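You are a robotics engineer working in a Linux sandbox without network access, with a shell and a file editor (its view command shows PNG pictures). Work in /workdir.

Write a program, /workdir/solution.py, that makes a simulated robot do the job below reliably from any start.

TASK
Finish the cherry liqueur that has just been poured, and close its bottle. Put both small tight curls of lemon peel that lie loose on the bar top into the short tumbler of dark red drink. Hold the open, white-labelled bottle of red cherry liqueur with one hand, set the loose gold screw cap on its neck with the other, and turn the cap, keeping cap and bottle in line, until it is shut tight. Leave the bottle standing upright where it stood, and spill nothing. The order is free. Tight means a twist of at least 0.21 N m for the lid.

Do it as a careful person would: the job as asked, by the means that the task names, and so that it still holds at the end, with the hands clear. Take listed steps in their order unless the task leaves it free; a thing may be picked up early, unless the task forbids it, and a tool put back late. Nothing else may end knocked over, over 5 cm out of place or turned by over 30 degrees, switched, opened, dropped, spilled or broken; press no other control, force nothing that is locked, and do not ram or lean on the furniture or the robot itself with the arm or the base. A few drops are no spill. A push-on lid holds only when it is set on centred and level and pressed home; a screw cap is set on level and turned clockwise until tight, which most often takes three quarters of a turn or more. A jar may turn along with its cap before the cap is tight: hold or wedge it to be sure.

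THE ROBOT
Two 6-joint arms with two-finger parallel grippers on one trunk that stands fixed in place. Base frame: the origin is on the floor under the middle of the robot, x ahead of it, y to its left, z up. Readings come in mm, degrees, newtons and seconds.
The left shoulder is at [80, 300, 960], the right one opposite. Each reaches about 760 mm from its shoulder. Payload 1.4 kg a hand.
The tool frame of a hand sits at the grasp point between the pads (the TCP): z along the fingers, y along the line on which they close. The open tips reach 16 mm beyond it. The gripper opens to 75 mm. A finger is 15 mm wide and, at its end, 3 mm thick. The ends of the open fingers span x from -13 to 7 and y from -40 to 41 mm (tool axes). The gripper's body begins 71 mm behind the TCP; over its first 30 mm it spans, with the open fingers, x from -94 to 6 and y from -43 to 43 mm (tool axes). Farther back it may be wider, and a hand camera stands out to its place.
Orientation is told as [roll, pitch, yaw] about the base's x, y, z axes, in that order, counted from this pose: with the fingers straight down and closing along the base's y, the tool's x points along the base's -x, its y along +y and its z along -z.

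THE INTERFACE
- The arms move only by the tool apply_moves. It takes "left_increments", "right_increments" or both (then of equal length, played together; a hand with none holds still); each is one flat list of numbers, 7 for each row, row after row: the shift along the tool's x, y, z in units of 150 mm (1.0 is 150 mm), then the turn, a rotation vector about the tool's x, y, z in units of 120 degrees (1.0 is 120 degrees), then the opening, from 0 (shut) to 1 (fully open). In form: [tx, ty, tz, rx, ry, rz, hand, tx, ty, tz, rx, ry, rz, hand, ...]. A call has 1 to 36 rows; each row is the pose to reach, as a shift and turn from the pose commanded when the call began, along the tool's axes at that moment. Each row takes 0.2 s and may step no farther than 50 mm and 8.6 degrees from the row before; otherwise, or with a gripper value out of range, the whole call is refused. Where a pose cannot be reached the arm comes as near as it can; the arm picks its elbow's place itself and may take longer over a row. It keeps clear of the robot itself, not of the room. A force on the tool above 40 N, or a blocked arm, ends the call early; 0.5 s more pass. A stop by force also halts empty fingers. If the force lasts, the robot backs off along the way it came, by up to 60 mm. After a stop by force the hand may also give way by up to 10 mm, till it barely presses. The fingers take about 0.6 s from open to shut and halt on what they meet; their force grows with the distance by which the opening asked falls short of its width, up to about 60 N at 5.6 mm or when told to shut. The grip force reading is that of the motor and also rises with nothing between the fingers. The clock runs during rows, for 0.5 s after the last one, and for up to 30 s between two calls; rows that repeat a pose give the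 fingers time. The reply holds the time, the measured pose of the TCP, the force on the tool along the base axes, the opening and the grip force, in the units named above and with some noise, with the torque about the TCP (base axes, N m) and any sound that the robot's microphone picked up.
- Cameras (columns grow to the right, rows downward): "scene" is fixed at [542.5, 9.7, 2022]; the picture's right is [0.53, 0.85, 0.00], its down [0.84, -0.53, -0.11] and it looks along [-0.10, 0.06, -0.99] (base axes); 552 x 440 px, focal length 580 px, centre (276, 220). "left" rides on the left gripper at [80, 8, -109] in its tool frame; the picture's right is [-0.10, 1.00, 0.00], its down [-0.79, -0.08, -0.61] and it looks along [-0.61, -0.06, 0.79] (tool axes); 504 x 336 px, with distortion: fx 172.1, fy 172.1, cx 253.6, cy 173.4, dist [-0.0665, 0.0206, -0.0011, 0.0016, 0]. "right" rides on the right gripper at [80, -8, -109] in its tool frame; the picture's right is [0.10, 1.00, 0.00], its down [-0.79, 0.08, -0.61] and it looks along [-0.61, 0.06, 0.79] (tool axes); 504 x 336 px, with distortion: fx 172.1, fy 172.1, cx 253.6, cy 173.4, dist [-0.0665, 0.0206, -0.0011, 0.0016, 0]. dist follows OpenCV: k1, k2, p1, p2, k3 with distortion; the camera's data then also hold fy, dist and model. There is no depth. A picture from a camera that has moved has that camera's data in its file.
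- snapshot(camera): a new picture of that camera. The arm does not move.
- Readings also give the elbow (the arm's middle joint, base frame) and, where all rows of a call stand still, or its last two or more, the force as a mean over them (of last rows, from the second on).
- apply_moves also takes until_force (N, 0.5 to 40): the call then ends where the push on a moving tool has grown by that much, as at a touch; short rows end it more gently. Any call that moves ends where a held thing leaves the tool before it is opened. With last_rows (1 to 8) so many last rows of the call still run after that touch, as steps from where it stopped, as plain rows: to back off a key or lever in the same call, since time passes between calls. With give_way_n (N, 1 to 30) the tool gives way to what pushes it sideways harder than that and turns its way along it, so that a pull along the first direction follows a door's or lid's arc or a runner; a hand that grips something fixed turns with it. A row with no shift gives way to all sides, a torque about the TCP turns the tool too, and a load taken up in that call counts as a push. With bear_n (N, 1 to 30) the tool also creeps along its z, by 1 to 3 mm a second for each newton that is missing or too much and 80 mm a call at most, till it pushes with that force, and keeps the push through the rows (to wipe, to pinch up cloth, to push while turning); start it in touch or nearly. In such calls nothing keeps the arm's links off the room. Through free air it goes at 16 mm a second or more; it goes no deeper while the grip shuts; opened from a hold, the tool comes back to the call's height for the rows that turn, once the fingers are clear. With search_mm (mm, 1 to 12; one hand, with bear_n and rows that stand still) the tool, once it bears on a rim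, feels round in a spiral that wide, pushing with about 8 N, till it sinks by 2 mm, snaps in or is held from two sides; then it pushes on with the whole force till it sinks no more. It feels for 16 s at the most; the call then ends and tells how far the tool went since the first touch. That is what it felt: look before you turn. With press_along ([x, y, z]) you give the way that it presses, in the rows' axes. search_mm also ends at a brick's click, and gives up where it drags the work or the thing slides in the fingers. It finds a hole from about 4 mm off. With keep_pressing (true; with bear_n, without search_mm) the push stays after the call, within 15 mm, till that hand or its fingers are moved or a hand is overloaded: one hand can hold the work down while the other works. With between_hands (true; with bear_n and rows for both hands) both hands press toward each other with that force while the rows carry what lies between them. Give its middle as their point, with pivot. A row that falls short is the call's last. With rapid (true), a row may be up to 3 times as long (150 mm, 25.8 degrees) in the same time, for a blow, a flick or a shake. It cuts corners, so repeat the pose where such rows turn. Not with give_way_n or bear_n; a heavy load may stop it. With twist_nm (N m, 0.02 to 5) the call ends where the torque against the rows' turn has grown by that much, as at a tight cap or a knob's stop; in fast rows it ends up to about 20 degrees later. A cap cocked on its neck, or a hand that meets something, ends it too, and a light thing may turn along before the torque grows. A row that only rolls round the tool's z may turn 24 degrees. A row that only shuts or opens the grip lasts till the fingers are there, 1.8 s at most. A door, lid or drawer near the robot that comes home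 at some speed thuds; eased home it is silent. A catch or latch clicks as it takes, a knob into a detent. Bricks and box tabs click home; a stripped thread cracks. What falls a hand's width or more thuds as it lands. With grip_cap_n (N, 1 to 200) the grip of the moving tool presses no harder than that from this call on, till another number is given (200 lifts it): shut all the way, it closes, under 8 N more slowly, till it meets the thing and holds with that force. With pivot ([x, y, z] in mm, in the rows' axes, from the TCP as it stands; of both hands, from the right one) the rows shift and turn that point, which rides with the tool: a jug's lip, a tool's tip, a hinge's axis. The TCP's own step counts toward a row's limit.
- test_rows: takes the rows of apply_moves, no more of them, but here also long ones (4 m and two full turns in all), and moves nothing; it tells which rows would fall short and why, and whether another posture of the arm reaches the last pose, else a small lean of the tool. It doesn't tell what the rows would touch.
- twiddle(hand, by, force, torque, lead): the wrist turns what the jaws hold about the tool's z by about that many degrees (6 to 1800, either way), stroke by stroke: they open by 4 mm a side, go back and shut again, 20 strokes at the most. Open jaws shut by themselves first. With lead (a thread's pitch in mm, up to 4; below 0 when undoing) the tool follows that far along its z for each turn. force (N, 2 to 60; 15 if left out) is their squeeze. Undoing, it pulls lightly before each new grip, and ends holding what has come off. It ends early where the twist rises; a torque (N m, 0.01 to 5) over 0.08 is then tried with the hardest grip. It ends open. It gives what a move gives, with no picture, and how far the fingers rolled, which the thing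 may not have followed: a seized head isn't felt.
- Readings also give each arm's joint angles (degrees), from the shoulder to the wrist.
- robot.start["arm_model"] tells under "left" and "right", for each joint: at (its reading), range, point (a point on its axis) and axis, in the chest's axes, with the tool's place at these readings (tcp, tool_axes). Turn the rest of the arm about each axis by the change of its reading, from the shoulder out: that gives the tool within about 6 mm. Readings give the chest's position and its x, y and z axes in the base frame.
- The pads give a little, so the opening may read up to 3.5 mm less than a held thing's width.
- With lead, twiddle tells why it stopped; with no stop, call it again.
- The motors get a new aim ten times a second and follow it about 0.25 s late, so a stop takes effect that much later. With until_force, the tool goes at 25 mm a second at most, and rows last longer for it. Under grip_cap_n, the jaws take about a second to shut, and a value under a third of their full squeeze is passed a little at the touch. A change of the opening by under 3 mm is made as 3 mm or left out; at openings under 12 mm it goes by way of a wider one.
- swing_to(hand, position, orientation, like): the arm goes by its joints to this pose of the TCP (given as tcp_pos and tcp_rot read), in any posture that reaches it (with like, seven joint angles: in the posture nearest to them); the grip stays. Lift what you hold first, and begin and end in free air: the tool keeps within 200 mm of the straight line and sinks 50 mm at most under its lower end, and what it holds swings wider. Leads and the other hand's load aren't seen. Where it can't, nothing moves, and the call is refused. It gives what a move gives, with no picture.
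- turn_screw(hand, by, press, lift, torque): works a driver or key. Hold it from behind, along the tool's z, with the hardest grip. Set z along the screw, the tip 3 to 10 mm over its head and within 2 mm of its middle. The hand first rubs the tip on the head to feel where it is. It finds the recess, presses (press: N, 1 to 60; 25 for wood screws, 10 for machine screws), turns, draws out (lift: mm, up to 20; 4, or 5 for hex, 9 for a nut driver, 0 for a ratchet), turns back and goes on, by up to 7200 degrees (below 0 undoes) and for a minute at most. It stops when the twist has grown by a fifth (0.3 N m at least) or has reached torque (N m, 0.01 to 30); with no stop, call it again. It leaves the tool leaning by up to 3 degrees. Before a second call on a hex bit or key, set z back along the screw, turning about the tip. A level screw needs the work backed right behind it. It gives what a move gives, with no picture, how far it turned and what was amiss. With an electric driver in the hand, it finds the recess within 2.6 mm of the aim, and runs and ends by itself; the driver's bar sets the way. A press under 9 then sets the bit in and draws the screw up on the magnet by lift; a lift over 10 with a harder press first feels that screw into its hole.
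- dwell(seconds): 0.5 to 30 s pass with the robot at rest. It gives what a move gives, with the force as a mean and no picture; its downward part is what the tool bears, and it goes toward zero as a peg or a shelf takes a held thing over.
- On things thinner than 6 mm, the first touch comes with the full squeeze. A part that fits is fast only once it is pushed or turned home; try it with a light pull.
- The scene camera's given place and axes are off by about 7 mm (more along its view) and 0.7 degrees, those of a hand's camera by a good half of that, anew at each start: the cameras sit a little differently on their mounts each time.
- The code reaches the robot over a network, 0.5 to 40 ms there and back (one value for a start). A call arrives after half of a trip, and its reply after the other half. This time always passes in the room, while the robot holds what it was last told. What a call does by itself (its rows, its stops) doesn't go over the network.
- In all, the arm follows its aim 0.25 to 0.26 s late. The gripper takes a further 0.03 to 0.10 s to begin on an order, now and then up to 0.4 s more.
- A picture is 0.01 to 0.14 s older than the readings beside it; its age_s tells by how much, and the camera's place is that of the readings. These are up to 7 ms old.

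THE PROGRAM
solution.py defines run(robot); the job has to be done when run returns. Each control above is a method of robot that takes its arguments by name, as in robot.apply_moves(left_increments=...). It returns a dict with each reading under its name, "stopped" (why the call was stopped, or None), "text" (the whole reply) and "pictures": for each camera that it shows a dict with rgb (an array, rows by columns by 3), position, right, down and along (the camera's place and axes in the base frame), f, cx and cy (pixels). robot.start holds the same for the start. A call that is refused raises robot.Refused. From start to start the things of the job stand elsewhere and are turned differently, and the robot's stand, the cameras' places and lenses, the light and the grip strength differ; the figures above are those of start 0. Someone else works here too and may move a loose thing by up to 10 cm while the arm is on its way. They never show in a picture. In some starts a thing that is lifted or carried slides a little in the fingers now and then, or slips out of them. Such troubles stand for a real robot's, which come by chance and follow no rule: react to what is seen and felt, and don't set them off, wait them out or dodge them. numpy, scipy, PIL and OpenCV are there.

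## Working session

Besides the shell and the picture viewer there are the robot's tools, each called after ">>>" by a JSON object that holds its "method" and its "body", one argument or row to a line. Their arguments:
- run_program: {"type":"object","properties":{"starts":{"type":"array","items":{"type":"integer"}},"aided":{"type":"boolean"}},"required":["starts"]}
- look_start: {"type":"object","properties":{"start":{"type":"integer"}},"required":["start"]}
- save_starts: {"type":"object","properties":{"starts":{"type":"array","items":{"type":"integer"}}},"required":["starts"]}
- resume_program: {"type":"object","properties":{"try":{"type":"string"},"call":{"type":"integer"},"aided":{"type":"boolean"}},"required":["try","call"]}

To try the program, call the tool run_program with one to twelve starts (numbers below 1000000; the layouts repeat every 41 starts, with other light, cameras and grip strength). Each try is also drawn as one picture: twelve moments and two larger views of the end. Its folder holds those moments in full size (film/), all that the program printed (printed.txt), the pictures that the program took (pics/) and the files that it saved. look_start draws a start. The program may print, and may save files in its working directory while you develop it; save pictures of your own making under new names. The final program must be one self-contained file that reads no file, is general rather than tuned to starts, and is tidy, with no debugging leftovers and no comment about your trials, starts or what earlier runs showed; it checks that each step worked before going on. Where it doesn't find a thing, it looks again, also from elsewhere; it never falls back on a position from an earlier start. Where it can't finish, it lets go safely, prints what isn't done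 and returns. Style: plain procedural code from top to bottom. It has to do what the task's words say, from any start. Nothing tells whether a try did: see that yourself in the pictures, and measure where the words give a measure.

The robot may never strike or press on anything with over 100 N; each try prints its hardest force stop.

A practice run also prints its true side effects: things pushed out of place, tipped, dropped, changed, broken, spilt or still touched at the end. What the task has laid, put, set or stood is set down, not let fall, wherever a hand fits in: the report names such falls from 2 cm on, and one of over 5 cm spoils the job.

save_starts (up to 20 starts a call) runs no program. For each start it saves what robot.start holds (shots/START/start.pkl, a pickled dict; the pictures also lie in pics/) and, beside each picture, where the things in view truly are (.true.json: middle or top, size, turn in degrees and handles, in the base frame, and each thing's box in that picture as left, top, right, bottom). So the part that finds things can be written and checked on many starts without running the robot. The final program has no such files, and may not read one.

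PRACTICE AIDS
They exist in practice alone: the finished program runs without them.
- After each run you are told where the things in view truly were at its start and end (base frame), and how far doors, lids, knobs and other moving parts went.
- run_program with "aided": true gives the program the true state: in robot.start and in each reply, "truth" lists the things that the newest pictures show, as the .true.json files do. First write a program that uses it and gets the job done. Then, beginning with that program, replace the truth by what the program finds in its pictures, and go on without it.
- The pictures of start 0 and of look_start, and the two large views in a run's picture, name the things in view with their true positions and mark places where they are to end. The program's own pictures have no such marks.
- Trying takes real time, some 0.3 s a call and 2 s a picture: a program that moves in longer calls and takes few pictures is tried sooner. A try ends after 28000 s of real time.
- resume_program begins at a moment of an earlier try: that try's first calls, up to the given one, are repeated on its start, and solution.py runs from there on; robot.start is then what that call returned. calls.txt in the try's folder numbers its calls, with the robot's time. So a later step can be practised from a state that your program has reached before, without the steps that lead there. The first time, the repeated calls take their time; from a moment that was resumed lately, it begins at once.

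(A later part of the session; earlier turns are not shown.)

```bash
cd /workdir/dev; ls; wc -l p[0-9]_*.py; ls /workdir; ls /workdir/runs 2>/dev/null | tail -20
```

```text
all.pkl
bar.pkl
c20.py
c21.py
c22.py
c24.py
c25.py
cal.pkl
calv.pkl
cam.py
capviews.pkl
curls.pkl
d.sh
data.py
dbg.py
e1.py
e10.py
e11.py
e12.py
e13.py
e14.py
e15.py
e16.py
e17.py
e18.py
e19.py
e2.py
e20.py
e21.py
e22.py
e23.py
e24.py
e25.py
e3.py
e4.py
e5.py
e6.py
e7.py
e8.py
e9.py
ed.py
ends.pkl
fake.py
fing.pkl
fshift.pkl
kin.py
lib.py
lint.py
logs.py
m.sh
mk.sh
mock.py
mont.py
mot.py
o1.txt
o2.txt
old
p1_base.py
p2_camera.py
p3_travel.py
p4_calib.py
p5_find.py
p6_plan.py
p7_look.py
p8_act.py
p9_cap.py
t1.py
t10.py
t11.py
t12.py
t13.py
t14.py
t15.py
t16.py
t17.py
t18.py
t19.py
t2.py
t20.py
t21.py
t22.py
t23.py
t24.py
t25.py
t26.py
t27.py
t28.py
t29.py
t3.py
t30.py
t31.py
t32.py
t33.py
t34.py
t35.py
t36.py
t37.py
t38.py
t39.py
t4.py
t40.py
t41.py
t42.py
t43.py
t44.py
t45.py
t46.py
t47.py
t48.py
t49.py
t5.py
t50.py
t51.py
t52.py
t53.py
t54.py
t55.py
t56.py
t57.py
t58.py
t59.py
t6.py
t60.py
t61.py
t62.py
t63.py
t64.py
t7.py
t8.py
t9.py
v050
ver.pkl
x.py
  391 p1_base.py
   72 p2_camera.py
  117 p3_travel.py
  122 p4_calib.py
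  257 p5_find.py
  230 p6_plan.py
  113 p7_look.py
  247 p8_act.py
  176 p9_cap.py
 1725 total
dev
pics
runs
shots
solution.py
start0
summ.py
summ2.py
060_start317
060_start318
060_start319
060_start320
060_start321
060_start322
060_start323
060_start324
063_start321
063_start325
063_start326
063_start327
063_start328
063_start329
063_start330
063_start331
063_start332
063_start333
063_start334
063_start335
```

```bash
cd /workdir/dev; cat p1_*.py
```

```text
"""Put two lemon curls into the tumbler and screw the cap onto the liqueur bottle.

Lengths are in mm, angles in degrees, places in the robot's base frame.
"""
import cv2
import numpy as np
from scipy.spatial.transform import Rotation

# The robot.
HANDS = ("left", "right")
CAMERAS = HANDS + ("scene",)
SIDE = {"left": 1.0, "right": -1.0}
OTHER = {"left": "right", "right": "left"}
JOINT_LOW = np.array([-140.0, -65, 22, -84, 10, -112])
JOINT_HIGH = np.array([160.0, 112, 168, 84, 170, 112])
FINGERS_DOWN = np.diag([-1.0, 1.0, -1.0])
WRIST_TO_TCP = np.array([44.0, 0.0, 166.25])
FULL_OPENING = 75.0
CAMERA_PLACE = np.array([80.0, 8.0, -109.0])
CAMERA_TILT = 37.7
# Edges of the left gripper as its camera sees them: both ends, and the way from dark to light.
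FINGER_EDGES = np.array([[[8.9, 37.5, -50], [8.9, 37.5, -5], [0, -1, 0]],
                         [[8.9, 56.7, -50], [8.9, 44.6, -22], [0, 1, 0]],
                         [[8.9, 40.4, -14], [8.9, 39.9, 8], [0, 1, 0]],
                         [[-36.7, 37.5, -30], [-10.2, 37.5, 10], [0, -1, 0]]])
BODY_EDGE = np.array([[[-0.5, -17, -71], [-0.5, 0, -71], [-0.7, 0, 0.7]]])
GRIPPER_EDGES = np.vstack([FINGER_EDGES, FINGER_EDGES * [1, -1, 1], BODY_EDGE, BODY_EDGE])
GRIPPER_MIDDLE = np.array([0.0, 0.0, -35.0])
DITHER = np.array([0.5, 1.1, -1.3, 1.2, 0.7, 0.7])
STIFFNESS = np.array([80, 80, 80, 11.4, 10.3, 10])    # of the joints, in N m per radian
# Likely size and mean of a hand camera's errors: its arm's six joint offsets, the TCP's
# error in the first posture, and the camera's shift and turn on its mount.
ERROR_SPREAD = np.array([0.4, 0.25, 0.3, 2.3, 1.5, 2.3, 1.6, 1.6, 1.6, 1.9, 2.1, 3.8, 0.32, 0.2, 0.2])
ERROR_MEAN = np.array([0, 0, 0, 0, 0, 0, -1.0, 0, 0, 0, -0.5, 0.8, 0.5, 0, 0])

# The bar and the things on it. Profiles are (height over the bar, radius).
BAR_Z = 920.0
STRIP_DEPTH = 280.0
BOTTLE_PROFILE = np.array([[0, 36], [105, 36], [120, 34.5], [135, 30], [160, 20.5],
                           [182, 13.5], [195, 12.5], [253, 12.5]])
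BOTTLE_HEIGHT = 253.0
BOTTLE_WEIGHT = 6.0    # N
TUMBLER_PROFILE = np.array([[0, 36.5], [92, 38.5]])
TUMBLER_HEIGHT = 92.0
DRINK_HEIGHT = 26.5
CAP_RADIUS = 16.0
CAP_HEIGHT = 22.0
CURL_RADIUS = 8.0
UP = np.array([0.0, 0.0, 1.0])

# Grips: the point of the tool where the thing sits, and how wide the fingers open for it.
PINCH_POINT = np.array([0.5, 0.0, 7.0])
FINGERTIP = np.array([0.0, 0.0, 16.0])
CAP_POINT = np.array([0.0, 0.0, 2.0])
NECK_POINT = np.array([0.0, 0.0, 4.0])
CURL_OPENING = 44.0
CAP_OPENING = 54.0
NECK_OPENING = 60.0
NECK_GRIP_HEIGHT = 190.0
CARRY_LIFT = 14.0
CARRY_TILT = 2.5
# Heights of the cap's middle: over the neck, on its rim, and slipped over it.
HOVER_HEIGHT = 277.0
RIM_HEIGHT = 264.0
SEATED_HEIGHT = 249.0
CAP_PRESS = 1.5       # N
TIGHT_TWIST = 0.21    # N m
# How poorly a curl is held, by the angle from the fingers' closing line to its axis.
CURL_GRIP_COST = np.array([[0, 50], [10, 22], [18, 7], [30, 3], [42, 5], [50, 12], [57, 20], [65, 40], [75, 14],
                           [85, 2], [95, 0], [105, 2], [115, 13], [125, 40], [140, 50], [150, 28], [158, 28],
                           [168, 50]])
# A picture scores over this for a glass that is there, and under it for one that is not.
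GLASS_SCORE = {"bottle": 1.5, "tumbler": 1.2}
# For each thing the squeeze in N, and the least and greatest width of a good grip.
GRIPS = {"curl": (4, 10, 36), "cap": (30, 28, 35), "bottle": (200, 18, 34)}

# Poses for the survey (see front_pose), and how much they vary when it is repeated.
SURVEY = np.array([[-70, 190, 45, 50, 15], [0, 150, -15, 25, -30], [130, 290, 30, 38, 15],
                   [210, 250, -15, 45, -20], [200, 150, 15, 40, 0], [90, 150, 20, 70, 0]])
SURVEY_PLAY = np.array([50, 30, 12, 8, 10])

MOST_TRIES = 6
MOST_ROUNDS = 20
MOST_STROKES = 10

arms = {}    # per hand: commanded joints, opening, calibration
world = {}   # the robot, its last reply, the bar's edge and the things found


# ---------------------------------------------------------------- kinematics

def turn(axis, angle):
    """Rotation matrices about axis 0, 1 or 2."""
    angle = np.radians(angle)
    matrix = np.zeros(np.shape(angle) + (3, 3))
    i, j = (axis + 1) % 3, (axis + 2) % 3
    matrix[..., axis, axis] = 1
    matrix[..., i, i] = matrix[..., j, j] = np.cos(angle)
    matrix[..., j, i] = np.sin(angle)
    matrix[..., i, j] = -np.sin(angle)
    return matrix


def aim(yaw, pitch, roll=0.0):
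    """Tool axes with the fingers raised by pitch from straight down, toward yaw."""
    return turn(2, yaw) @ turn(1, -np.asarray(pitch)) @ FINGERS_DOWN @ turn(2, roll)


def rotation_vector(matrix):
    return Rotation.from_matrix(matrix).as_rotvec(degrees=True)


def heading(vector):
    return np.degrees(np.arctan2(vector[..., 1], vector[..., 0]))


def direction(angle):
    return turn(2, angle)[..., 0]


def length(vector):
    return np.linalg.norm(vector, axis=-1)


def at_height(place, height):
    """The point over place at this height over the bar."""
    return np.asarray(place) * [1, 1, 0] + UP * (BAR_Z + np.asarray(height)[..., None])


def arm_base(hand):
    return np.array([60.0, 300.0 * SIDE[hand], 960.0]) + arms[hand]["shift"]


def bearing(hand, place):
    return heading(place - arm_base(hand))


def chain(hand, joints):
    """TCP, tool axes and centres of the links' bulk for joint angles (..., 6)."""
    q = np.moveaxis(joints, -1, 0)
    swing = turn(2, -SIDE[hand] * q[0])
    shoulder = arm_base(hand) + 20 * swing[..., 0]
    elbow = shoulder + 264 * (swing @ turn(1, q[1]))[..., 2]
    forearm = swing @ turn(1, q[1] + q[2])
    crank = elbow - 60 * forearm[..., 0]
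    knuckle = crank + 245 * forearm[..., 2]
    link = swing @ turn(1, q[1] + q[2] + q[3])
    wrist = knuckle + 74 * link[..., 2]
    axes = link @ turn(0, SIDE[hand] * (90 - q[4])) @ turn(2, -SIDE[hand] * q[5])
    bulk = [shoulder + (elbow - shoulder) * k for k in (0.55, 0.78, 1)]
    bulk += [crank + (knuckle - crank) * k for k in np.linspace(0, 1, 6)]
    bulk += [(knuckle + wrist) / 2, wrist, wrist - 55 * link[..., 0]]
    return wrist + axes @ WRIST_TO_TCP, axes, np.stack(bulk, -2)


def tool_pose(hand, joints):
    return chain(hand, joints)[:2]


def solve_joints(hand, place, axes):
    """Joint angles for tool poses; NaN where the arm is too short."""
    wrist = place - axes @ WRIST_TO_TCP - arm_base(hand)
    swing = heading(wrist)
    local = turn(2, -swing) @ axes
    bend = -np.degrees(np.arcsin(np.clip(local[..., 1, 2], -1, 1)))
    pitch = (np.degrees(np.arctan2(local[..., 0, 2], local[..., 2, 2])) + 60) % 360 - 60
    roll = heading((turn(0, -bend) @ turn(1, -pitch) @ local)[..., 0])
    out = length(wrist[..., :2]) - 20 - 74 * np.sin(np.radians(pitch))
    high = wrist[..., 2] - 74 * np.cos(np.radians(pitch))
    forearm = np.hypot(245, 60)
    cosine = (out ** 2 + high ** 2 - 264 ** 2 - forearm ** 2) / (2 * 264 * forearm)
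    fold = np.arccos(np.where(np.abs(cosine) <= 1, cosine, np.nan))
    shoulder = np.degrees(np.arctan2(out, high)
                          - np.arctan2(forearm * np.sin(fold), 264 + forearm * cosine))
    elbow = np.degrees(fold + np.arctan2(60, 245))
    side = SIDE[hand]
    return np.stack([-side * swing, shoulder, elbow, pitch - shoulder - elbow,
                     90 - side * bend, -side * roll], -1)


def in_range(hand, joints):
    read = joints - arms[hand]["offset"]
    return ((read >= JOINT_LOW) & (read <= JOINT_HIGH)).all(-1)


def flex(joints):
    """How far the joints give under the arm's own weight, unseen by the motors."""
    upper, fore, link = np.moveaxis(np.radians(np.cumsum(joints[..., 1:4], -1)), -1, 0)
    bend, none = np.radians(joints[..., 4]), np.zeros_like(link)
    return np.stack([none, 0.21 * np.sin(upper) + 0.05 * np.sin(fore), 0.21 * np.sin(fore),
                     0.5 * np.sin(link), -0.28 * np.cos(bend) * np.cos(link), none], -1)


def motor_pose(hand, joints):
    """The tool's pose as the robot reckons it for these joint angles."""
    return tool_pose(hand, joints - flex(joints))


def sag(hand, joints, weight):
    """How far the joints give way under a weight at the TCP."""
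    nudged = tool_pose(hand, joints[..., None, :] + 0.1 * np.eye(6))[0]
    levers = (nudged[..., 2] - tool_pose(hand, joints)[0][..., 2:]) / np.radians(0.1) / 1000
    return np.degrees(weight * levers / STIFFNESS)


def read_joints(hand):
    """The joints' angles but for their offsets, from the TCP reading, which is finer than their own."""
    reply = world["reply"]
    axes = Rotation.from_euler("xyz", reply[hand + "_tcp_rot"], degrees=True).as_matrix()
    joints = solve_joints(hand, reply[hand + "_tcp_pos"] + arms[hand]["shift"], axes @ FINGERS_DOWN)
    coarse = np.delete(reply[hand + "_joint angles"], 2)
    joints = joints if np.abs(joints - coarse).max() < 1 else coarse
    return joints + flex(joints)


def true_joints(hand):
    return read_joints(hand) + arms[hand]["offset"]


def true_pose(hand):
    return tool_pose(hand, true_joints(hand))


def true_yaw(hand):
    return heading(true_pose(hand)[1][:, 2])


def aimed_joints(hand):
    return arms[hand]["command"] + arms[hand]["offset"]


# ----------------------------------------------------------------- clearance

def finger_points(opening):
    """Points on the outline of both fingers, in tool axes."""
    points = []
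    for z, top in ((15, -4), (6, -10), (-4, -18), (-17, -29), (-30, -41), (-44, -59), (-58, -92)):
        thickness = 3 + (15 - z) * 0.27
        for side in (-1, 1):
            inner, outer = side * opening / 2, side * (opening / 2 + thickness)
            points += [[6, inner, z], [6, outer, z], [top, inner, z],
                       [(top + 6) / 2, (inner + outer) / 2, z]]
    return np.array(points)


def arm_spheres(hand, joints, opening):
    """Centres and radii of spheres that stand for the arm; the fingers come first."""
    place, axes, bulk = chain(hand, joints)
    fingers = finger_points(opening)
    body = [[x, y, z, 8] for x in (-86, -58, -30, -2) for y in (-35, -12, 12, 35) for z in (-72, -93)]
    body += [[-44, 0, z, 33] for z in (-110, -135)]
    body += [[x, 0, -114, 7] for x in (5, 25, 45, 62)] + [[83, 8 * SIDE[hand], -112, 19]]
    body = np.array(body, float)
    local = np.vstack([fingers, body[:, :3]])
    centres = place[..., None, :] + local @ np.swapaxes(axes, -1, -2)
    radii = np.concatenate([np.zeros(len(fingers)), body[:, 3], np.full(bulk.shape[-2], 40.0)])
    return np.concatenate([centres, bulk], -2), radii


def corner_distance(a, b):
    """Signed distance to the quadrant a < 0, b < 0."""
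    return np.hypot(np.maximum(a, 0), np.maximum(b, 0)) + np.minimum(np.maximum(a, b), 0)


def depth_on_bar(place):
    return place @ direction(world["bar_heading"]) - world["bar_edge"]


def thing_distance(name, place, points):
    radial = length(points[..., :2] - place[:2])
    height = points[..., 2] - BAR_Z
    if name == "bottle":
        return corner_distance(radial - np.interp(height, *BOTTLE_PROFILE.T), height - BOTTLE_HEIGHT - 4)
    if name == "tumbler":
        wall = np.abs(radial - np.interp(height, *TUMBLER_PROFILE.T)) - 1.5
        return np.minimum(corner_distance(wall, height - TUMBLER_HEIGHT),
                          corner_distance(radial - 35, height - DRINK_HEIGHT))
    return corner_distance(radial - CAP_RADIUS, height - CAP_HEIGHT)


def clearance(hand, joints, opening, ignore=(), things=None, partner=None):
    """Least distance of the arm from the room, the things, the other arm and its own first axis.

    ignore names things to leave out; "bar" in it lets the fingers alone touch the bar.
    partner gives the other arm's joints in place of its present ones.
    """
    points, radii = arm_spheres(hand, joints, opening)
    depth, height = depth_on_bar(points), points[..., 2] - BAR_Z
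    gap = corner_distance(-depth, height)
    if "bar" in ignore:
        gap[..., radii == 0] = np.inf
    gap = np.minimum(gap, corner_distance(world["free_depth"] - depth, height - 310))
    gap = np.minimum(gap, corner_distance(points[..., 0] - 205, height + 10))
    gap = np.minimum(gap, length(points[..., :2]) - 70)
    for name, place in (world["things"] if things is None else things).items():
        if name not in ignore:
            gap = np.minimum(gap, thing_distance(name, place, points))
    wrist_out = ((points[..., -2, :] - arm_base(hand)) * direction(-SIDE[hand] * joints[..., 0])).sum(-1)
    gap = np.minimum((gap - radii).min(-1), wrist_out - 45)
    other = OTHER[hand]
    if other not in ignore:
        theirs, their_radii = arm_spheres(other, aimed_joints(other) if partner is None else partner,
                                          arms[other]["opening"])
        square = (points ** 2).sum(-1)[..., None] + (theirs ** 2).sum(-1) - 2 * points @ theirs.T
        apart = (np.sqrt(np.maximum(square, 0)) - their_radii).min(-1) - radii
        gap = np.minimum(gap, apart.min(-1) - 10)
    return gap


# -------------------------------------------------------------------- motion

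def spaced(hand, path, step):
    """The joint path after its first point, cut into rows of at most step."""
    rows = []
    for start, end in zip(path[:-1], path[1:]):
        places, axes = tool_pose(hand, np.linspace(start, end, 9))
        turned = length(rotation_vector(np.swapaxes(axes[:-1], 1, 2) @ axes[1:])).max()
        count = 8 * max(length(np.diff(places, axis=0)).max() / step, turned / 7.5)
        rows += list(np.linspace(start, end, int(count) + 2)[1:])
    return np.array(rows)


def follow(hand, path, step=40.0, **options):
    """Move through true joint angles. Returns the reason if the move was stopped."""
    arm = arms[hand]
    if not np.isfinite(path).all():
        return "out of reach"
    rows = spaced(hand, np.vstack([arm["command"], np.asarray(path) - arm["offset"]]), step)
    for first in range(0, len(rows), 36):
        part = rows[first:first + 36]
        origin, frame = motor_pose(hand, arm["command"])
        places, axes = motor_pose(hand, part)
        increments = np.column_stack([(places - origin) @ frame / 150,
                                      rotation_vector(frame.T @ axes) / 120,
                                      np.full(len(part), arm["asked"] / FULL_OPENING)])
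        world["reply"] = world["robot"].apply_moves(
            **{hand + "_increments": increments.ravel().tolist()}, **options)
        arm["command"] = part[-1]
        if world["reply"]["stopped"] or "out of reach" in world["reply"]["text"]:
            arm["command"] = read_joints(hand)
            return world["reply"]["stopped"] or "out of reach"
    return None


def rocking(sizes):
    """Swings to and fro that keep the joints from sticking, one row for each size."""
    return (sizes * (-1) ** np.arange(len(sizes)))[:, None] * DITHER


def shake(hand, joints):
    """Rock the joints about their aim, less and less, so that friction lets them settle there."""
    return follow(hand, joints + rocking(np.append(np.linspace(1.3, 0.3, 14), 0)))


def settle(hand, joints, tolerance=1.5):
    """Bring the arm truly to joints, making up for its friction and sag."""
    goal, target = tool_pose(hand, joints)[0], joints
    for _ in range(3):
        stopped = shake(hand, target)
        if stopped or length(true_pose(hand)[0] - goal) < tolerance:
            return stopped
        target = target + np.clip(0.6 * (joints - true_joints(hand)), -1, 1)
    return None


def straight(hand, place):
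    """Joint path that takes the TCP to place on a straight line, as far as the arm reaches."""
    origin, axes = tool_pose(hand, aimed_joints(hand))
    path = solve_joints(hand, np.linspace(origin, place, 2 + int(length(place - origin) / 25))[1:], axes)
    return path[np.logical_and.accumulate(in_range(hand, path))]


def set_grip(hand, opening, force=None):
    """Open or shut the fingers and return the width that they reach."""
    arms[hand]["asked"] = opening
    follow(hand, [aimed_joints(hand)], **({} if force is None else {"grip_cap_n": force}))
    arms[hand]["opening"] = world["reply"][hand + "_gripper_width"]
    return arms[hand]["opening"]


def begin(robot):
    world.update(robot=robot, reply=robot.start, things={}, curl_axes={}, last_goal=None,
                 errors={camera: ERROR_MEAN * (camera in HANDS) for camera in CAMERAS},
                 calibrated=False, surveys=0, free_depth=0.0, deepest=STRIP_DEPTH + 25,
                 curls_added=0, afloat=False, capped=False, tight=False, home=None, bottle_turn=0.0)
    for hand in HANDS:
        arms[hand] = {"offset": np.zeros(6), "shift": np.zeros(3),
                      "asked": FULL_OPENING, "opening": FULL_OPENING,
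                      "load": None, "source": None, "way_out": None, "setbacks": []}
        arms[hand]["command"] = arms[hand]["first_joints"] = read_joints(hand)
        arms[hand]["first_place"] = true_pose(hand)[0]
```

```bash
cd /workdir/dev; cat p8_*.py
```

```text
# ------------------------------------------------------------ picking, placing

def move(hand, path, step=40.0):
    stopped = follow(hand, path, step)
    require(not stopped, f"the {hand} hand was stopped: {stopped}")


def come_near(plan):
    """Go to the start of a planned approach."""
    require(plan is not NO_PLAN, "no way was found for the hand")
    world["last_goal"] = plan["hand"], plan["path"][-1]
    require(travel(plan["hand"], plan["path"][0]), f"the {plan['hand']} hand did not get through")


def reach(plan):
    """Follow a planned approach and settle at its end."""
    come_near(plan)
    hand = plan["hand"]
    arms[hand]["way_out"] = tool_pose(hand, plan["path"][0])[0]
    move(hand, plan["path"], step=12)
    require(not settle(hand, plan["path"][-1]), f"the {hand} hand met something")


def withdraw(hand):
    """Take the hand back out of the place where it has been working."""
    goal, arms[hand]["way_out"] = arms[hand]["way_out"], None
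    if goal is not None:
        path = straight(hand, goal)
        if len(path):
            follow(hand, path, step=15)


def leave_neck(hand):
    """Open the fingers that hold the neck, or the cap on it, and draw them back where there is most room."""
    release(hand, NECK_OPENING)
    place, axes = tool_pose(hand, aimed_joints(hand))
    slopes = np.array([0.0, 25, 50, 75])
    goals = place - 65 * (turn(2, heading(axes[:, 2])) @ turn(1, slopes))[..., 0]
    paths = solve_joints(hand, np.linspace(place, goals, 5, axis=1)[:, 1:], axes)
    best, _ = choose(hand, paths, 0.02 * slopes, NECK_OPENING, -50, 30)
    arms[hand]["way_out"] = goals[best or 0]
    withdraw(hand)


def width(hand):
    return world["reply"][hand + "_gripper_width"]


def holds(hand):
    """Whether the fingers are as far apart as their load should keep them."""
    _, least, most = GRIPS[arms[hand]["load"].split()[0]]
    return least < width(hand) < most


def grasp(hand, name, force=None):
    arms[hand]["load"] = name
    set_grip(hand, 0, force or GRIPS[name.split()[0]][0])
    require(holds(hand), f"the fingers missed the {name}")


def release(hand, opening):
    set_grip(hand, opening)
    arms[hand]["load"] = arms[hand]["source"] = None


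def pick(hand, name, planner):
    """Take up a curl or the cap as planner(place) finds best, going by a last look from close by."""
    plan = planner(world["things"][name])
    require(plan is not NO_PLAN, f"the {name} is out of reach")
    set_grip(hand, plan["opening"])
    if plan["pitch"] < 60:
        come_near(plan)
    else:
        goal = plan_look(hand, name, plan["yaw"])
        require(goal is not None and travel(hand, goal), f"there is no room to look at the {name}")
    place = locate(name, take_view(hand))
    require(place is not None, f"the {name} is no longer where it was")
    places, axes = tool_pose(hand, plan["path"])
    path = solve_joints(hand, places + place - world["things"][name], axes)
    world["things"][name] = place
    if in_range(hand, path).all():
        plan = {**plan, "path": path}
    else:
        plan = cheapest([planner(place), {**plan, "cost": 1000}])
    reach(plan)
    grasp(hand, name)
    arms[hand]["source"] = plan, world["things"].pop(name)
    withdraw(hand)
    require(holds(hand), f"the {name} slipped out of the fingers")


def put(plan, spot):
    reach(plan)
    hand = plan["hand"]
    name = arms[hand]["load"]
    require(holds(hand), f"the {name} slipped out of the fingers")
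    release(hand, plan["opening"])
    world["things"][name] = spot
    withdraw(hand)


def relay(plan, name):
    """Move a small thing to the planned spot, where it is easier to take."""
    hand = plan["hand"]
    park(OTHER[hand])
    if name == "cap":
        pick(hand, name, lambda place: plan_pinch(hand, name, place, [plan["pitch"]]))
        put(plan_pinch(hand, name, plan["spot"], [plan["pitch"]]), plan["spot"])
    else:
        pick(hand, name, lambda place: plan_curl_pinch(hand, name, place))
        put(plan_pinch(hand, name, plan["spot"]), plan["spot"])


def let_go():
    """Put back what the hands still carry, open them and draw them out of the work."""
    for hand in sorted(HANDS, key=lambda hand: arms[hand]["load"] == "bottle"):
        arm = arms[hand]
        source, arm["source"] = arm["source"], None
        if source and holds(hand):
            withdraw(hand)
            put(*source)
        elif arm["load"] and true_pose(hand)[0][2] > BAR_Z + 150:
            leave_neck(hand)
        else:
            if arm["load"]:
                release(hand, CURL_OPENING)
            withdraw(hand)


# ------------------------------------------------------------------ the curls

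def loose_curls():
    return [name for name in world["things"] if name.startswith("curl")]


def plan_curl(name):
    """The pinch on a curl by a hand that also reaches the tumbler, or else a move to a better spot."""
    releases = {hand: plan_release(hand, 34, ignore=(OTHER[hand],))["cost"] for hand in HANDS}

    def best_pinch(place):
        pinches = [plan_curl_pinch(hand, name, place, ignore=(OTHER[hand],))
                   for hand in HANDS if releases[hand] < np.inf]
        return cheapest([{**pinch, "cost": pinch["cost"] + releases[pinch["hand"]]}
                         for pinch in pinches if pinch is not NO_PLAN])

    direct = best_pinch(world["things"][name])
    return direct if direct is not NO_PLAN else plan_relay(name, (60, 110), best_pinch)


def rake(name):
    """Roll a curl nearer under the shut fingers, stroke by stroke, till it can be pinched well."""
    plan = cheapest([plan_rake(hand, name) for hand in HANDS])
    require(plan is not NO_PLAN, "a curl is out of reach")
    hand = plan["hand"]
    park(OTHER[hand])
    set_grip(hand, 0, GRIPS["curl"][0])
    for _ in range(MOST_STROKES):
        come_near(plan_rake(hand, name))
        world["curl_axes"][name], place = fit_curl([take_view(hand)], world["things"][name])
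        require(length(place - world["things"][name]) < 45, "the curl is no longer where it was")
        world["things"][name] = place
        if plan_curl_pinch(hand, name, place)["cost"] < 20:
            break
        plan = plan_rake(hand, name)
        require(plan is not NO_PLAN, "a curl is out of reach")
        start, axes = tool_pose(hand, plan["path"][-1])
        above = solve_joints(hand, start + 11 * UP, axes)
        reach({**plan, "path": [*plan["path"][:-1], above]})
        rolled = (start + axes @ FINGERTIP - place) @ direction(plan["yaw"]) - 4
        end = start - rolled * (direction(plan["yaw"]) + axes[:, 2])
        stroke = np.vstack([np.linspace(start + 9 * UP, start - 4 * UP, 7), np.linspace(start - 4 * UP, end + UP, 20)])
        arms[hand]["way_out"] = end + 35 * UP
        move(hand, solve_joints(hand, stroke, axes) + aimed_joints(hand) - above + rocking(np.full(27, 0.3)))
        withdraw(hand)
        world["things"][name] = place - rolled * direction(plan["yaw"])


def add_curl(hand, name):
    park(OTHER[hand])
    pick(hand, name, lambda place: plan_curl_pinch(hand, name, place))
    plan = plan_release(hand, width(hand) + 10)
    come_near(plan)
    confirm("tumbler", OTHER[hand])
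    require(holds(hand), "the curl slipped out of the fingers")
    world["curls_added"] += 1
    reach(plan)
    release(hand, plan["opening"])
    shake(hand, aimed_joints(hand))
    withdraw(hand)


def add_curls():
    require(loose_curls(), "a curl is not in sight")
    while loose_curls():
        plan = cheapest([{**plan_curl(name), "name": name} for name in loose_curls()])
        if plan["cost"] == np.inf:
            return rake(plan["name"])
        if "spot" in plan:
            return relay(plan, plan["name"])
        add_curl(plan["hand"], plan["name"])


# ----------------------------------------------------------------- the bottle

def take_neck(plan):
    require(plan is not NO_PLAN, "the bottle cannot be held")
    hand = plan["hand"]
    park(OTHER[hand])
    set_grip(hand, NECK_OPENING)
    come_near(plan)
    confirm("bottle", OTHER[hand])
    reach(plan)
    grasp(hand, "bottle")


def carry_bottle(spot, twist):
    """Lift the bottle a little and stand it on spot, turned by about twist.

    The soft arm is aimed as much higher as the weight pulls it down. It must not come
    to rest so far from its aim, so the whole way is one call.
    """
    start = world["things"]["bottle"]
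    plan = cheapest([plan_carry(hand, spot, twist) for hand in HANDS])
    take_neck(plan)
    hand = plan["hand"]
    if world["home"] is None:
        world["home"] = start
    rows = np.arange(1, 35)
    borne = np.clip(np.minimum(rows, 34 - rows) / 6, 0, 1)
    share = np.clip((rows - 7) / 19, 0, 1)
    yaws = plan["yaw"] + share * (plan["end_yaw"] - plan["yaw"])
    line = carry_line(hand, carry_way(start, spot, plan["bulge"], share), yaws,
                      plan["pitch"] + CARRY_TILT * borne, CARRY_LIFT * borne)
    trim = aimed_joints(hand) - plan["path"][-1]
    first_yaw = true_yaw(hand)
    stopped = follow(hand, line + trim + sag(hand, line, BOTTLE_WEIGHT * borne[:, None]) + rocking(0.5 * borne), 45)
    world["bottle_turn"] += true_yaw(hand) - first_yaw
    require(holds(hand) and not stopped, "the bottle slipped in the fingers")
    shake(hand, aimed_joints(hand))
    world["things"]["bottle"] = spot
    leave_neck(hand)


def return_bottle():
    carry_bottle(world["home"], -world["bottle_turn"])
```

```bash
cd /workdir/dev; cat p6_*.py p7_*.py
```

```text
# --------------------------------------------------------------- grip planning

NO_PLAN = {"cost": np.inf}


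def cheapest(plans):
    return min(plans, key=lambda plan: plan["cost"], default=NO_PLAN)


def plan_approach(hand, places, point, poses, costs, opening, least, ample, distance=60.0, **options):
    """The best straight approach that brings a point of the tool to one of places.

    poses holds the candidates' yaw, pitch, roll and the slope that the hand comes down on.
    """
    yaw, pitch, roll, slope = np.broadcast_arrays(*poses)
    axes = aim(yaw, pitch, roll)
    back = (turn(2, yaw) @ turn(1, slope))[..., 0] * -distance
    steps = np.linspace(1, 0, 4)[:, None] * back[:, None]
    paths = solve_joints(hand, (places - axes @ point)[:, None] + steps, axes[:, None])
    strain = np.maximum(42 - paths[..., 2], 0) + np.maximum(np.abs(paths[..., 4] - 90) - 60, 0)
    best, cost = choose(hand, paths, costs + 0.3 * strain.max(-1), opening, least, ample, **options)
    if best is None:
        return NO_PLAN
    return {"cost": cost, "hand": hand, "path": paths[best], "opening": opening,
            "yaw": yaw[best], "pitch": pitch[best], "roll": roll[best]}


def plan_pinch(hand, name, place, pitches=range(5, 81, 5), rolls=(0,), axis=None, ignore=(), **options):
    """A fingertip grip on a curl or the cap at place; axis is the heading of a curl's axis."""
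    swing, pitch, roll, slope = grid(range(-90, 91, 6), pitches, rolls, (90, 45))
    yaw = bearing(hand, place) + swing
    closing = aim(yaw, pitch, roll)[..., 1]
    tilt = np.degrees(np.arcsin(np.abs(closing[:, 2])))
    costs = 0.06 * np.abs(swing) + 0.15 * np.abs(pitch - 25) + 0.05 * np.abs(roll) + tilt + 3 * (slope < 90)
    if axis is not None:
        costs += np.interp((axis - heading(closing)) % 180, *CURL_GRIP_COST.T)
    height, opening = (CAP_HEIGHT / 2, CAP_OPENING) if name == "cap" else (CURL_RADIUS, CURL_OPENING)
    level = tilt < 10
    return plan_approach(hand, at_height(place, height), PINCH_POINT,
                         (yaw[level], pitch[level], roll[level], slope[level]), costs[level],
                         opening, 2, 16, ignore=("bar", name, *ignore), **options)


def plan_curl_pinch(hand, name, place, **options):
    return plan_pinch(hand, name, place, rolls=(0, -10, 10, -20, 20, -50, 50, -90, 90),
                      axis=world["curl_axes"][name], **options)


def plan_side_grip(hand, place, pitch, **options):
    """A grip on the standing cap from the side, as needed to turn it on the neck."""
    swing, slope = grid(range(-70, 71, 10), (45, 75, 20))
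    return plan_approach(hand, at_height(place, CAP_HEIGHT / 2), CAP_POINT,
                         (bearing(hand, place) + swing, pitch, 0, slope),
                         0.06 * np.abs(swing) + 0.05 * np.abs(slope - 45), CAP_OPENING, 6, 16,
                         ignore=("bar", "cap"), **options)


def plan_rake(hand, name):
    """How to lay the shut fingers over a curl that is too far off for a pinch, their tip well beyond it."""
    place = world["things"][name]
    swing, pitch, roll, height = grid(range(-30, 31, 10), range(54, 67, 3), (-90, -75, 75, 90), range(2, 14))
    yaw, beyond = bearing(hand, place) + swing, (2 * CURL_RADIUS + 1 - height) * np.tan(np.radians(pitch))
    return plan_approach(hand, at_height(place + beyond[:, None] * direction(yaw), height), FINGERTIP,
                         (yaw, pitch, roll, 55), 0.25 * np.abs(swing) - 0.1 * np.abs(roll) - 1.5 * beyond, 0, 3, 6,
                         distance=68.0, ignore=("bar", name, OTHER[hand]))


def plan_release(hand, opening, **options):
    """The lowest pose in the tumbler's mouth at which the fingers can let go of a curl."""
    tumbler = world["things"]["tumbler"]
    swing, pitch, height, ahead, slope = grid(range(-60, 61, 15), range(5, 96, 10), range(50, 121, 7),
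                                              (-10, 0, 10), (90, 45))
    yaw = bearing(hand, tumbler) + swing
    places = at_height(tumbler + ahead[:, None] * direction(yaw), height)
    costs = 0.3 * (height - 50) + 0.05 * np.abs(swing) + 0.3 * np.abs(ahead) + 2 * (slope < 90)
    return plan_approach(hand, places, PINCH_POINT, (yaw, pitch, 0, slope), costs, opening, 7, 11, **options)


def free_spots(name, depths, radius):
    """Places on the strip with room for the named thing."""
    normal = direction(world["bar_heading"])
    depth, across = grid(depths, np.arange(-450, 451, 40))
    spots = BAR_Z * UP + (world["bar_edge"] + depth)[:, None] * normal + across[:, None] * np.cross(UP, normal)
    return spots[room_at(name, spots) > radius]


def room_at(name, spots):
    """Distance from spots to the nearest other thing."""
    gaps = [length((spots - place)[..., :2]) - (40 if other in ("bottle", "tumbler") else CAP_RADIUS)
            for other, place in world["things"].items() if other != name]
    return np.min(gaps, axis=0)


def plan_relay(name, depths, plan_next, things=None):
    """How to move a small thing to a spot where plan_next(spot) finds a grip on it."""
    place = world["things"][name]
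    grips = [plan_pinch(hand, name, place, [pitch], things=things) for hand in HANDS for pitch in (15, 25, 35, 45)]
    if name != "cap":
        grips += [plan_curl_pinch(hand, name, place) for hand in HANDS]
    spots = free_spots(name, depths, 45)
    spots = sorted(((plan_next(spot)["cost"] + 0.02 * length(spot - place), spot) for spot in spots),
                   key=lambda pair: pair[0])
    best = NO_PLAN
    for cost, spot in spots:
        for grip in grips:
            if cost + grip["cost"] < best["cost"]:
                pitches = [grip["pitch"]] if name == "cap" else range(5, 81, 5)
                end = plan_pinch(grip["hand"], name, spot, pitches, things=things)
                best = cheapest([best, {**grip, "cost": cost + grip["cost"] + end["cost"], "spot": spot}])
    return best


def plan_neck_grip(hand, place, yaws, costs, **options):
    yaw, pitch = grid(yaws, (100, 108, 92))
    things = {**world["things"], "bottle": place}
    return plan_approach(hand, at_height(place, NECK_GRIP_HEIGHT), NECK_POINT, (yaw, pitch, 0, 0),
                         np.repeat(costs, 3) + 0.2 * np.abs(pitch - 100), NECK_OPENING, 6, 12,
                         distance=70.0, things=things, **options)


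def carry_way(start, end, bulge, share):
    """Places at each share of the way from start to end, which bows out sideways by bulge."""
    aside = bulge * direction(heading(end - start) + 90)
    return start + share[:, None] * (end - start) + np.sin(np.pi * share)[:, None] * aside


def carry_line(hand, places, yaws, pitch, lift):
    """Joints for the gripped neck with the bottle over each of places."""
    axes = aim(yaws, pitch)
    return solve_joints(hand, at_height(places, NECK_GRIP_HEIGHT + lift) - axes @ NECK_POINT, axes)


def plan_carry(hand, spot, twist):
    """How to move the bottle to spot, turning it by about twist."""
    place, share = world["things"]["bottle"], np.linspace(0, 1, 20)
    ways = {bulge: carry_way(place, spot, bulge, share) for bulge in (0, 25, -25, 50, -50, 80, -80)}
    ways = {bulge: way for bulge, way in ways.items()
            if room_at("bottle", way).min() > min(55, room_at("bottle", way[[0, -1]]).min() - 1)
            and depth_on_bar(way).min() > min(45, depth_on_bar(way[[0, -1]]).min() - 1)
            and depth_on_bar(way).max() < max(STRIP_DEPTH - 40, depth_on_bar(way[[0, -1]]).max() + 1)}
    best = NO_PLAN
    for swing in (0, -15, 15, -30, 30, -45, 45) if ways else ():
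        yaw = bearing(hand, place) + swing
        grip = plan_neck_grip(hand, place, [yaw], [0.1 * abs(swing)])
        if grip["cost"] >= best["cost"]:
            continue
        changes = np.arange(-60.0, 61, 10)
        end = plan_neck_grip(hand, spot, yaw + twist + changes, 0.25 * np.abs(changes))
        if grip["cost"] + end["cost"] < best["cost"]:
            yaws = yaw + share * (end["yaw"] - yaw)
            lines = [carry_line(hand, way, yaws, grip["pitch"], 20) for way in ways.values()]
            index, cost = choose(hand, np.array(lines), 0.15 * np.abs(list(ways)), 25, 10, 20, ignore=("bottle",))
            if index is not None:
                best = cheapest([best, {**grip, "cost": grip["cost"] + end["cost"] + cost,
                                        "end_yaw": end["yaw"], "bulge": list(ways)[index]}])
    return best


def turning_poses(hand, place, yaws, pitch, height):
    """Joints that hold the cap's middle at this height over place."""
    axes = aim(yaws, pitch)
    return solve_joints(hand, at_height(place, height) - axes @ CAP_POINT, axes)


def plan_strokes(hand, place, pitch, partner):
    """The widest run of yaws, from high to low, through which the hand can turn the cap on the neck."""
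    yaws = bearing(hand, place) + np.arange(90.0, -91, -5)
    poses = turning_poses(hand, place, yaws, pitch, SEATED_HEIGHT)
    hovers = turning_poses(hand, place, yaws, pitch, HOVER_HEIGHT)
    good = in_range(hand, poses) & in_range(hand, hovers) & (np.abs(poses[:, 4] - 90) < 70)
    things = {**world["things"], "bottle": place}
    good[good] = clearance(hand, poses[good], CAP_OPENING, things=things, partner=partner) >= 3
    runs = np.split(yaws, np.flatnonzero(np.diff(good)) + 1)[int(not good[0])::2]
    return max(runs, key=len, default=yaws[:0])


def plan_station(turner, place):
    """How the other hand holds the bottle at place while the turner screws the cap on."""
    holder = OTHER[turner]
    away = np.arange(-30.0, 61, 10)
    hold = plan_neck_grip(holder, place, bearing(holder, place) - SIDE[holder] * away,
                          0.15 * np.abs(away - 40), ignore=(turner,))
    if hold is NO_PLAN:
        return NO_PLAN
    plans = []
    for pitch in (72, 80):
        yaws = plan_strokes(turner, place, pitch, hold["path"][-1])
        if len(yaws) >= 7:
            cost = hold["cost"] + 500 / min(5 * len(yaws), 90) + 0.2 * (80 - pitch)
            plans.append({"cost": cost, "turner": turner, "hold": hold, "pitch": pitch, "place": place,
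                          "yaws": yaws[:19]})
    return cheapest(plans)


def plan_cap_fetch(station):
    """The turner's side grip on the cap, or else the move that brings the cap within such a grip."""
    things = {**world["things"], "bottle": station["place"]}

    def side_grip(place):
        holder = station["hold"]["hand"]
        if SIDE[holder] * (bearing(holder, place) - bearing(holder, station["place"])) > 0:
            return NO_PLAN
        return plan_side_grip(station["turner"], place, station["pitch"], things=things,
                              partner=station["hold"]["path"][-1])

    direct = side_grip(world["things"]["cap"]) if "cap" in world["things"] else {"cost": 0}
    return direct if direct is not NO_PLAN else plan_relay("cap", (55,), side_grip, things)


def plan_capping():
    """Where to cap the bottle and with which hands; it is moved only if that helps much."""
    place = world["things"]["bottle"]
    stations = []
    for spot in [place, *free_spots("bottle", (50, 85, 120, 160), 60)]:
        effort = 0 if spot is place else 25 + 0.03 * length(spot - place)
        stations += [{**station, "cost": station["cost"] + effort}
                     for station in (plan_station(turner, spot) for turner in HANDS) if station is not NO_PLAN]
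    best = NO_PLAN
    for station in sorted(stations, key=lambda plan: plan["cost"]):
        if station["cost"] + 8 >= best["cost"]:
            break
        carry = {"cost": 0}
        if station["place"] is not place:
            carry = cheapest([plan_carry(hand, station["place"], 0) for hand in HANDS])
        if station["cost"] + 0.3 * carry["cost"] < best["cost"]:
            cost = station["cost"] + 0.3 * carry["cost"] + 0.5 * plan_cap_fetch(station)["cost"]
            best = cheapest([best, {**station, "cost": cost}])
    return best


# -------------------------------------------------------------------- looking

def require(condition, trouble):
    if not condition:
        raise RuntimeError(trouble)


def take_view(camera):
    """A new picture, with the camera's place corrected as far as it is known."""
    view = make_view(camera, world["robot"].snapshot(camera=camera)["pictures"][camera])
    view["arms"] = {hand: read_joints(hand) for hand in HANDS}
    view["openings"] = {hand: arms[hand]["opening"] for hand in HANDS}
    view["mount"] = view["place"], view["axes"]
    if camera in HANDS:
        tool, frame = motor_pose(camera, view["arms"][camera])
        view["mount"] = (view["place"] + arms[camera]["shift"] - tool) @ frame, view["axes"] @ frame
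    view["place"], view["axes"] = camera_pose(view, world["errors"][camera])
    prepare(view)
    return view


def survey():
    """Pictures of the bar from both hands in varied poses, and from the scene camera."""
    world["free_depth"] = 0.0
    random = np.random.default_rng(world["surveys"])
    wishes = SURVEY + min(world["surveys"], 1) * SURVEY_PLAY * random.uniform(-1, 1, SURVEY.shape)
    world["surveys"] += 1
    views = []
    for hand in HANDS:
        for wish in wishes:
            goal = front_pose(hand, *wish)
            if goal is not None and travel(hand, goal):
                views.append(take_view(hand))
        park(hand)
    return views + [take_view("scene")]


def learn_cameras(views):
    for hand in HANDS:
        own = [view for view in views if view["camera"] == hand]
        require(len(own) >= 3, f"the {hand} hand has no room to look round")
        arms[hand]["gripper"] = find_gripper(hand, own)
    calibrate(views, np.zeros((0, 3)), (8, 6, 4, 3, 2))
    marks = [place for place, owners in yellow_things(views, 13) if len(owners) >= 4]
    calibrate(views, np.reshape(marks, (-1, 3)), (8, 5, 3, 2, 2))
    world["bar_edge"] = find_mat(views, [world["bar_heading"]],
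                                 world["bar_edge"] + np.arange(-60.0, 61), (3, 6))[1]
    world["calibrated"] = True


def find_things(views):
    """Note where the bottle, the tumbler and the loose cap and curls are."""
    things, places = world["things"], strip_places()
    for name in ("bottle", "tumbler"):
        place = find_glass(name, views, places)
        require(glass_evidence(name, views, place) > 0, f"the {name} is not in sight")
        things[name] = place
        places = places[length(places - things[name]) > 62]
    loose = [(at_height(place, 0), [views[index] for index in owners])
             for place, owners in yellow_things(views) if len(owners) >= 4]
    things = {name: things[name] for name in ("bottle", "tumbler")}
    for index, (place, showing) in enumerate(sorted(loose, key=lambda pair: -cap_likeness(*pair))):
        if index == 0 and cap_likeness(place, showing) > 0.58:
            things["cap"] = place
        else:
            things[f"curl {index}"] = place
            world["curl_axes"][f"curl {index}"] = fit_curl(showing, place)[0]
    world["things"] = things
    world["afloat"] = peel_afloat(views, things["tumbler"])
    world["capped"] = "cap" not in things and cap_on_neck(views, things["bottle"])
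    world["deepest"] = max(world["deepest"], *(depth_on_bar(place) + 30 for place in things.values()))
    world["free_depth"] = world["deepest"]


def confirm(name, watcher):
    """Make sure that the bottle or tumbler has not been moved; if no camera shows it, the watcher seeks a view."""
    evidence = glass_evidence(name, [take_view(camera) for camera in CAMERAS], world["things"][name])
    if abs(evidence) < 0.3:
        for wish in SURVEY:
            goal = front_pose(watcher, *wish)
            if abs(evidence) < 0.3 and goal is not None and travel(watcher, goal):
                evidence += glass_evidence(name, [take_view(watcher)], world["things"][name])
        require(park(watcher), f"the {watcher} hand did not get out of the way")
    require(evidence >= 0, f"the {name} is no longer where it was")


def plan_look(hand, name, yaw):
    """Joints from which the hand's camera looks down on a small thing from close by, about along yaw."""
    swing, distance, slope, below = grid(range(-60, 61, 15), (150, 180, 220, 260), (45, 35, 25), (18, 28, 8))
    target = at_height(world["things"][name], 10)
    cameras = target - distance[:, None] * (turn(2, yaw + swing) @ turn(1, slope))[..., 0]
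    axes = aim(yaw + swing, 90 - CAMERA_TILT - slope + below)
    poses = solve_joints(hand, cameras - axes @ (CAMERA_PLACE * [1, SIDE[hand], 1]), axes)
    sight = np.linspace(target, cameras, 20)
    gaps = [thing_distance(glass, world["things"][glass], sight) for glass in ("bottle", "tumbler")]
    poses[np.min(gaps, axis=(0, 1)) < 15] = np.nan
    costs = 0.15 * np.abs(swing) + 0.1 * distance + 0.4 * (45 - slope) + 0.25 * np.abs(below - 18)
    best, _ = choose(hand, poses[:, None], costs, arms[hand]["opening"], 15, 30)
    return None if best is None else poses[best]


def locate(name, view):
    """Where the view shows a curl or the cap, near its noted place; None if it is not there."""
    place = world["things"][name]
    if name == "cap":
        spot = fit_cap(view, place)
    else:
        axis, spot = fit_curl([view], place)
        if abs((axis - world["curl_axes"][name] + 90) % 180 - 90) > 25:
            return None
    return spot if length(spot - place) < 16 else None
```

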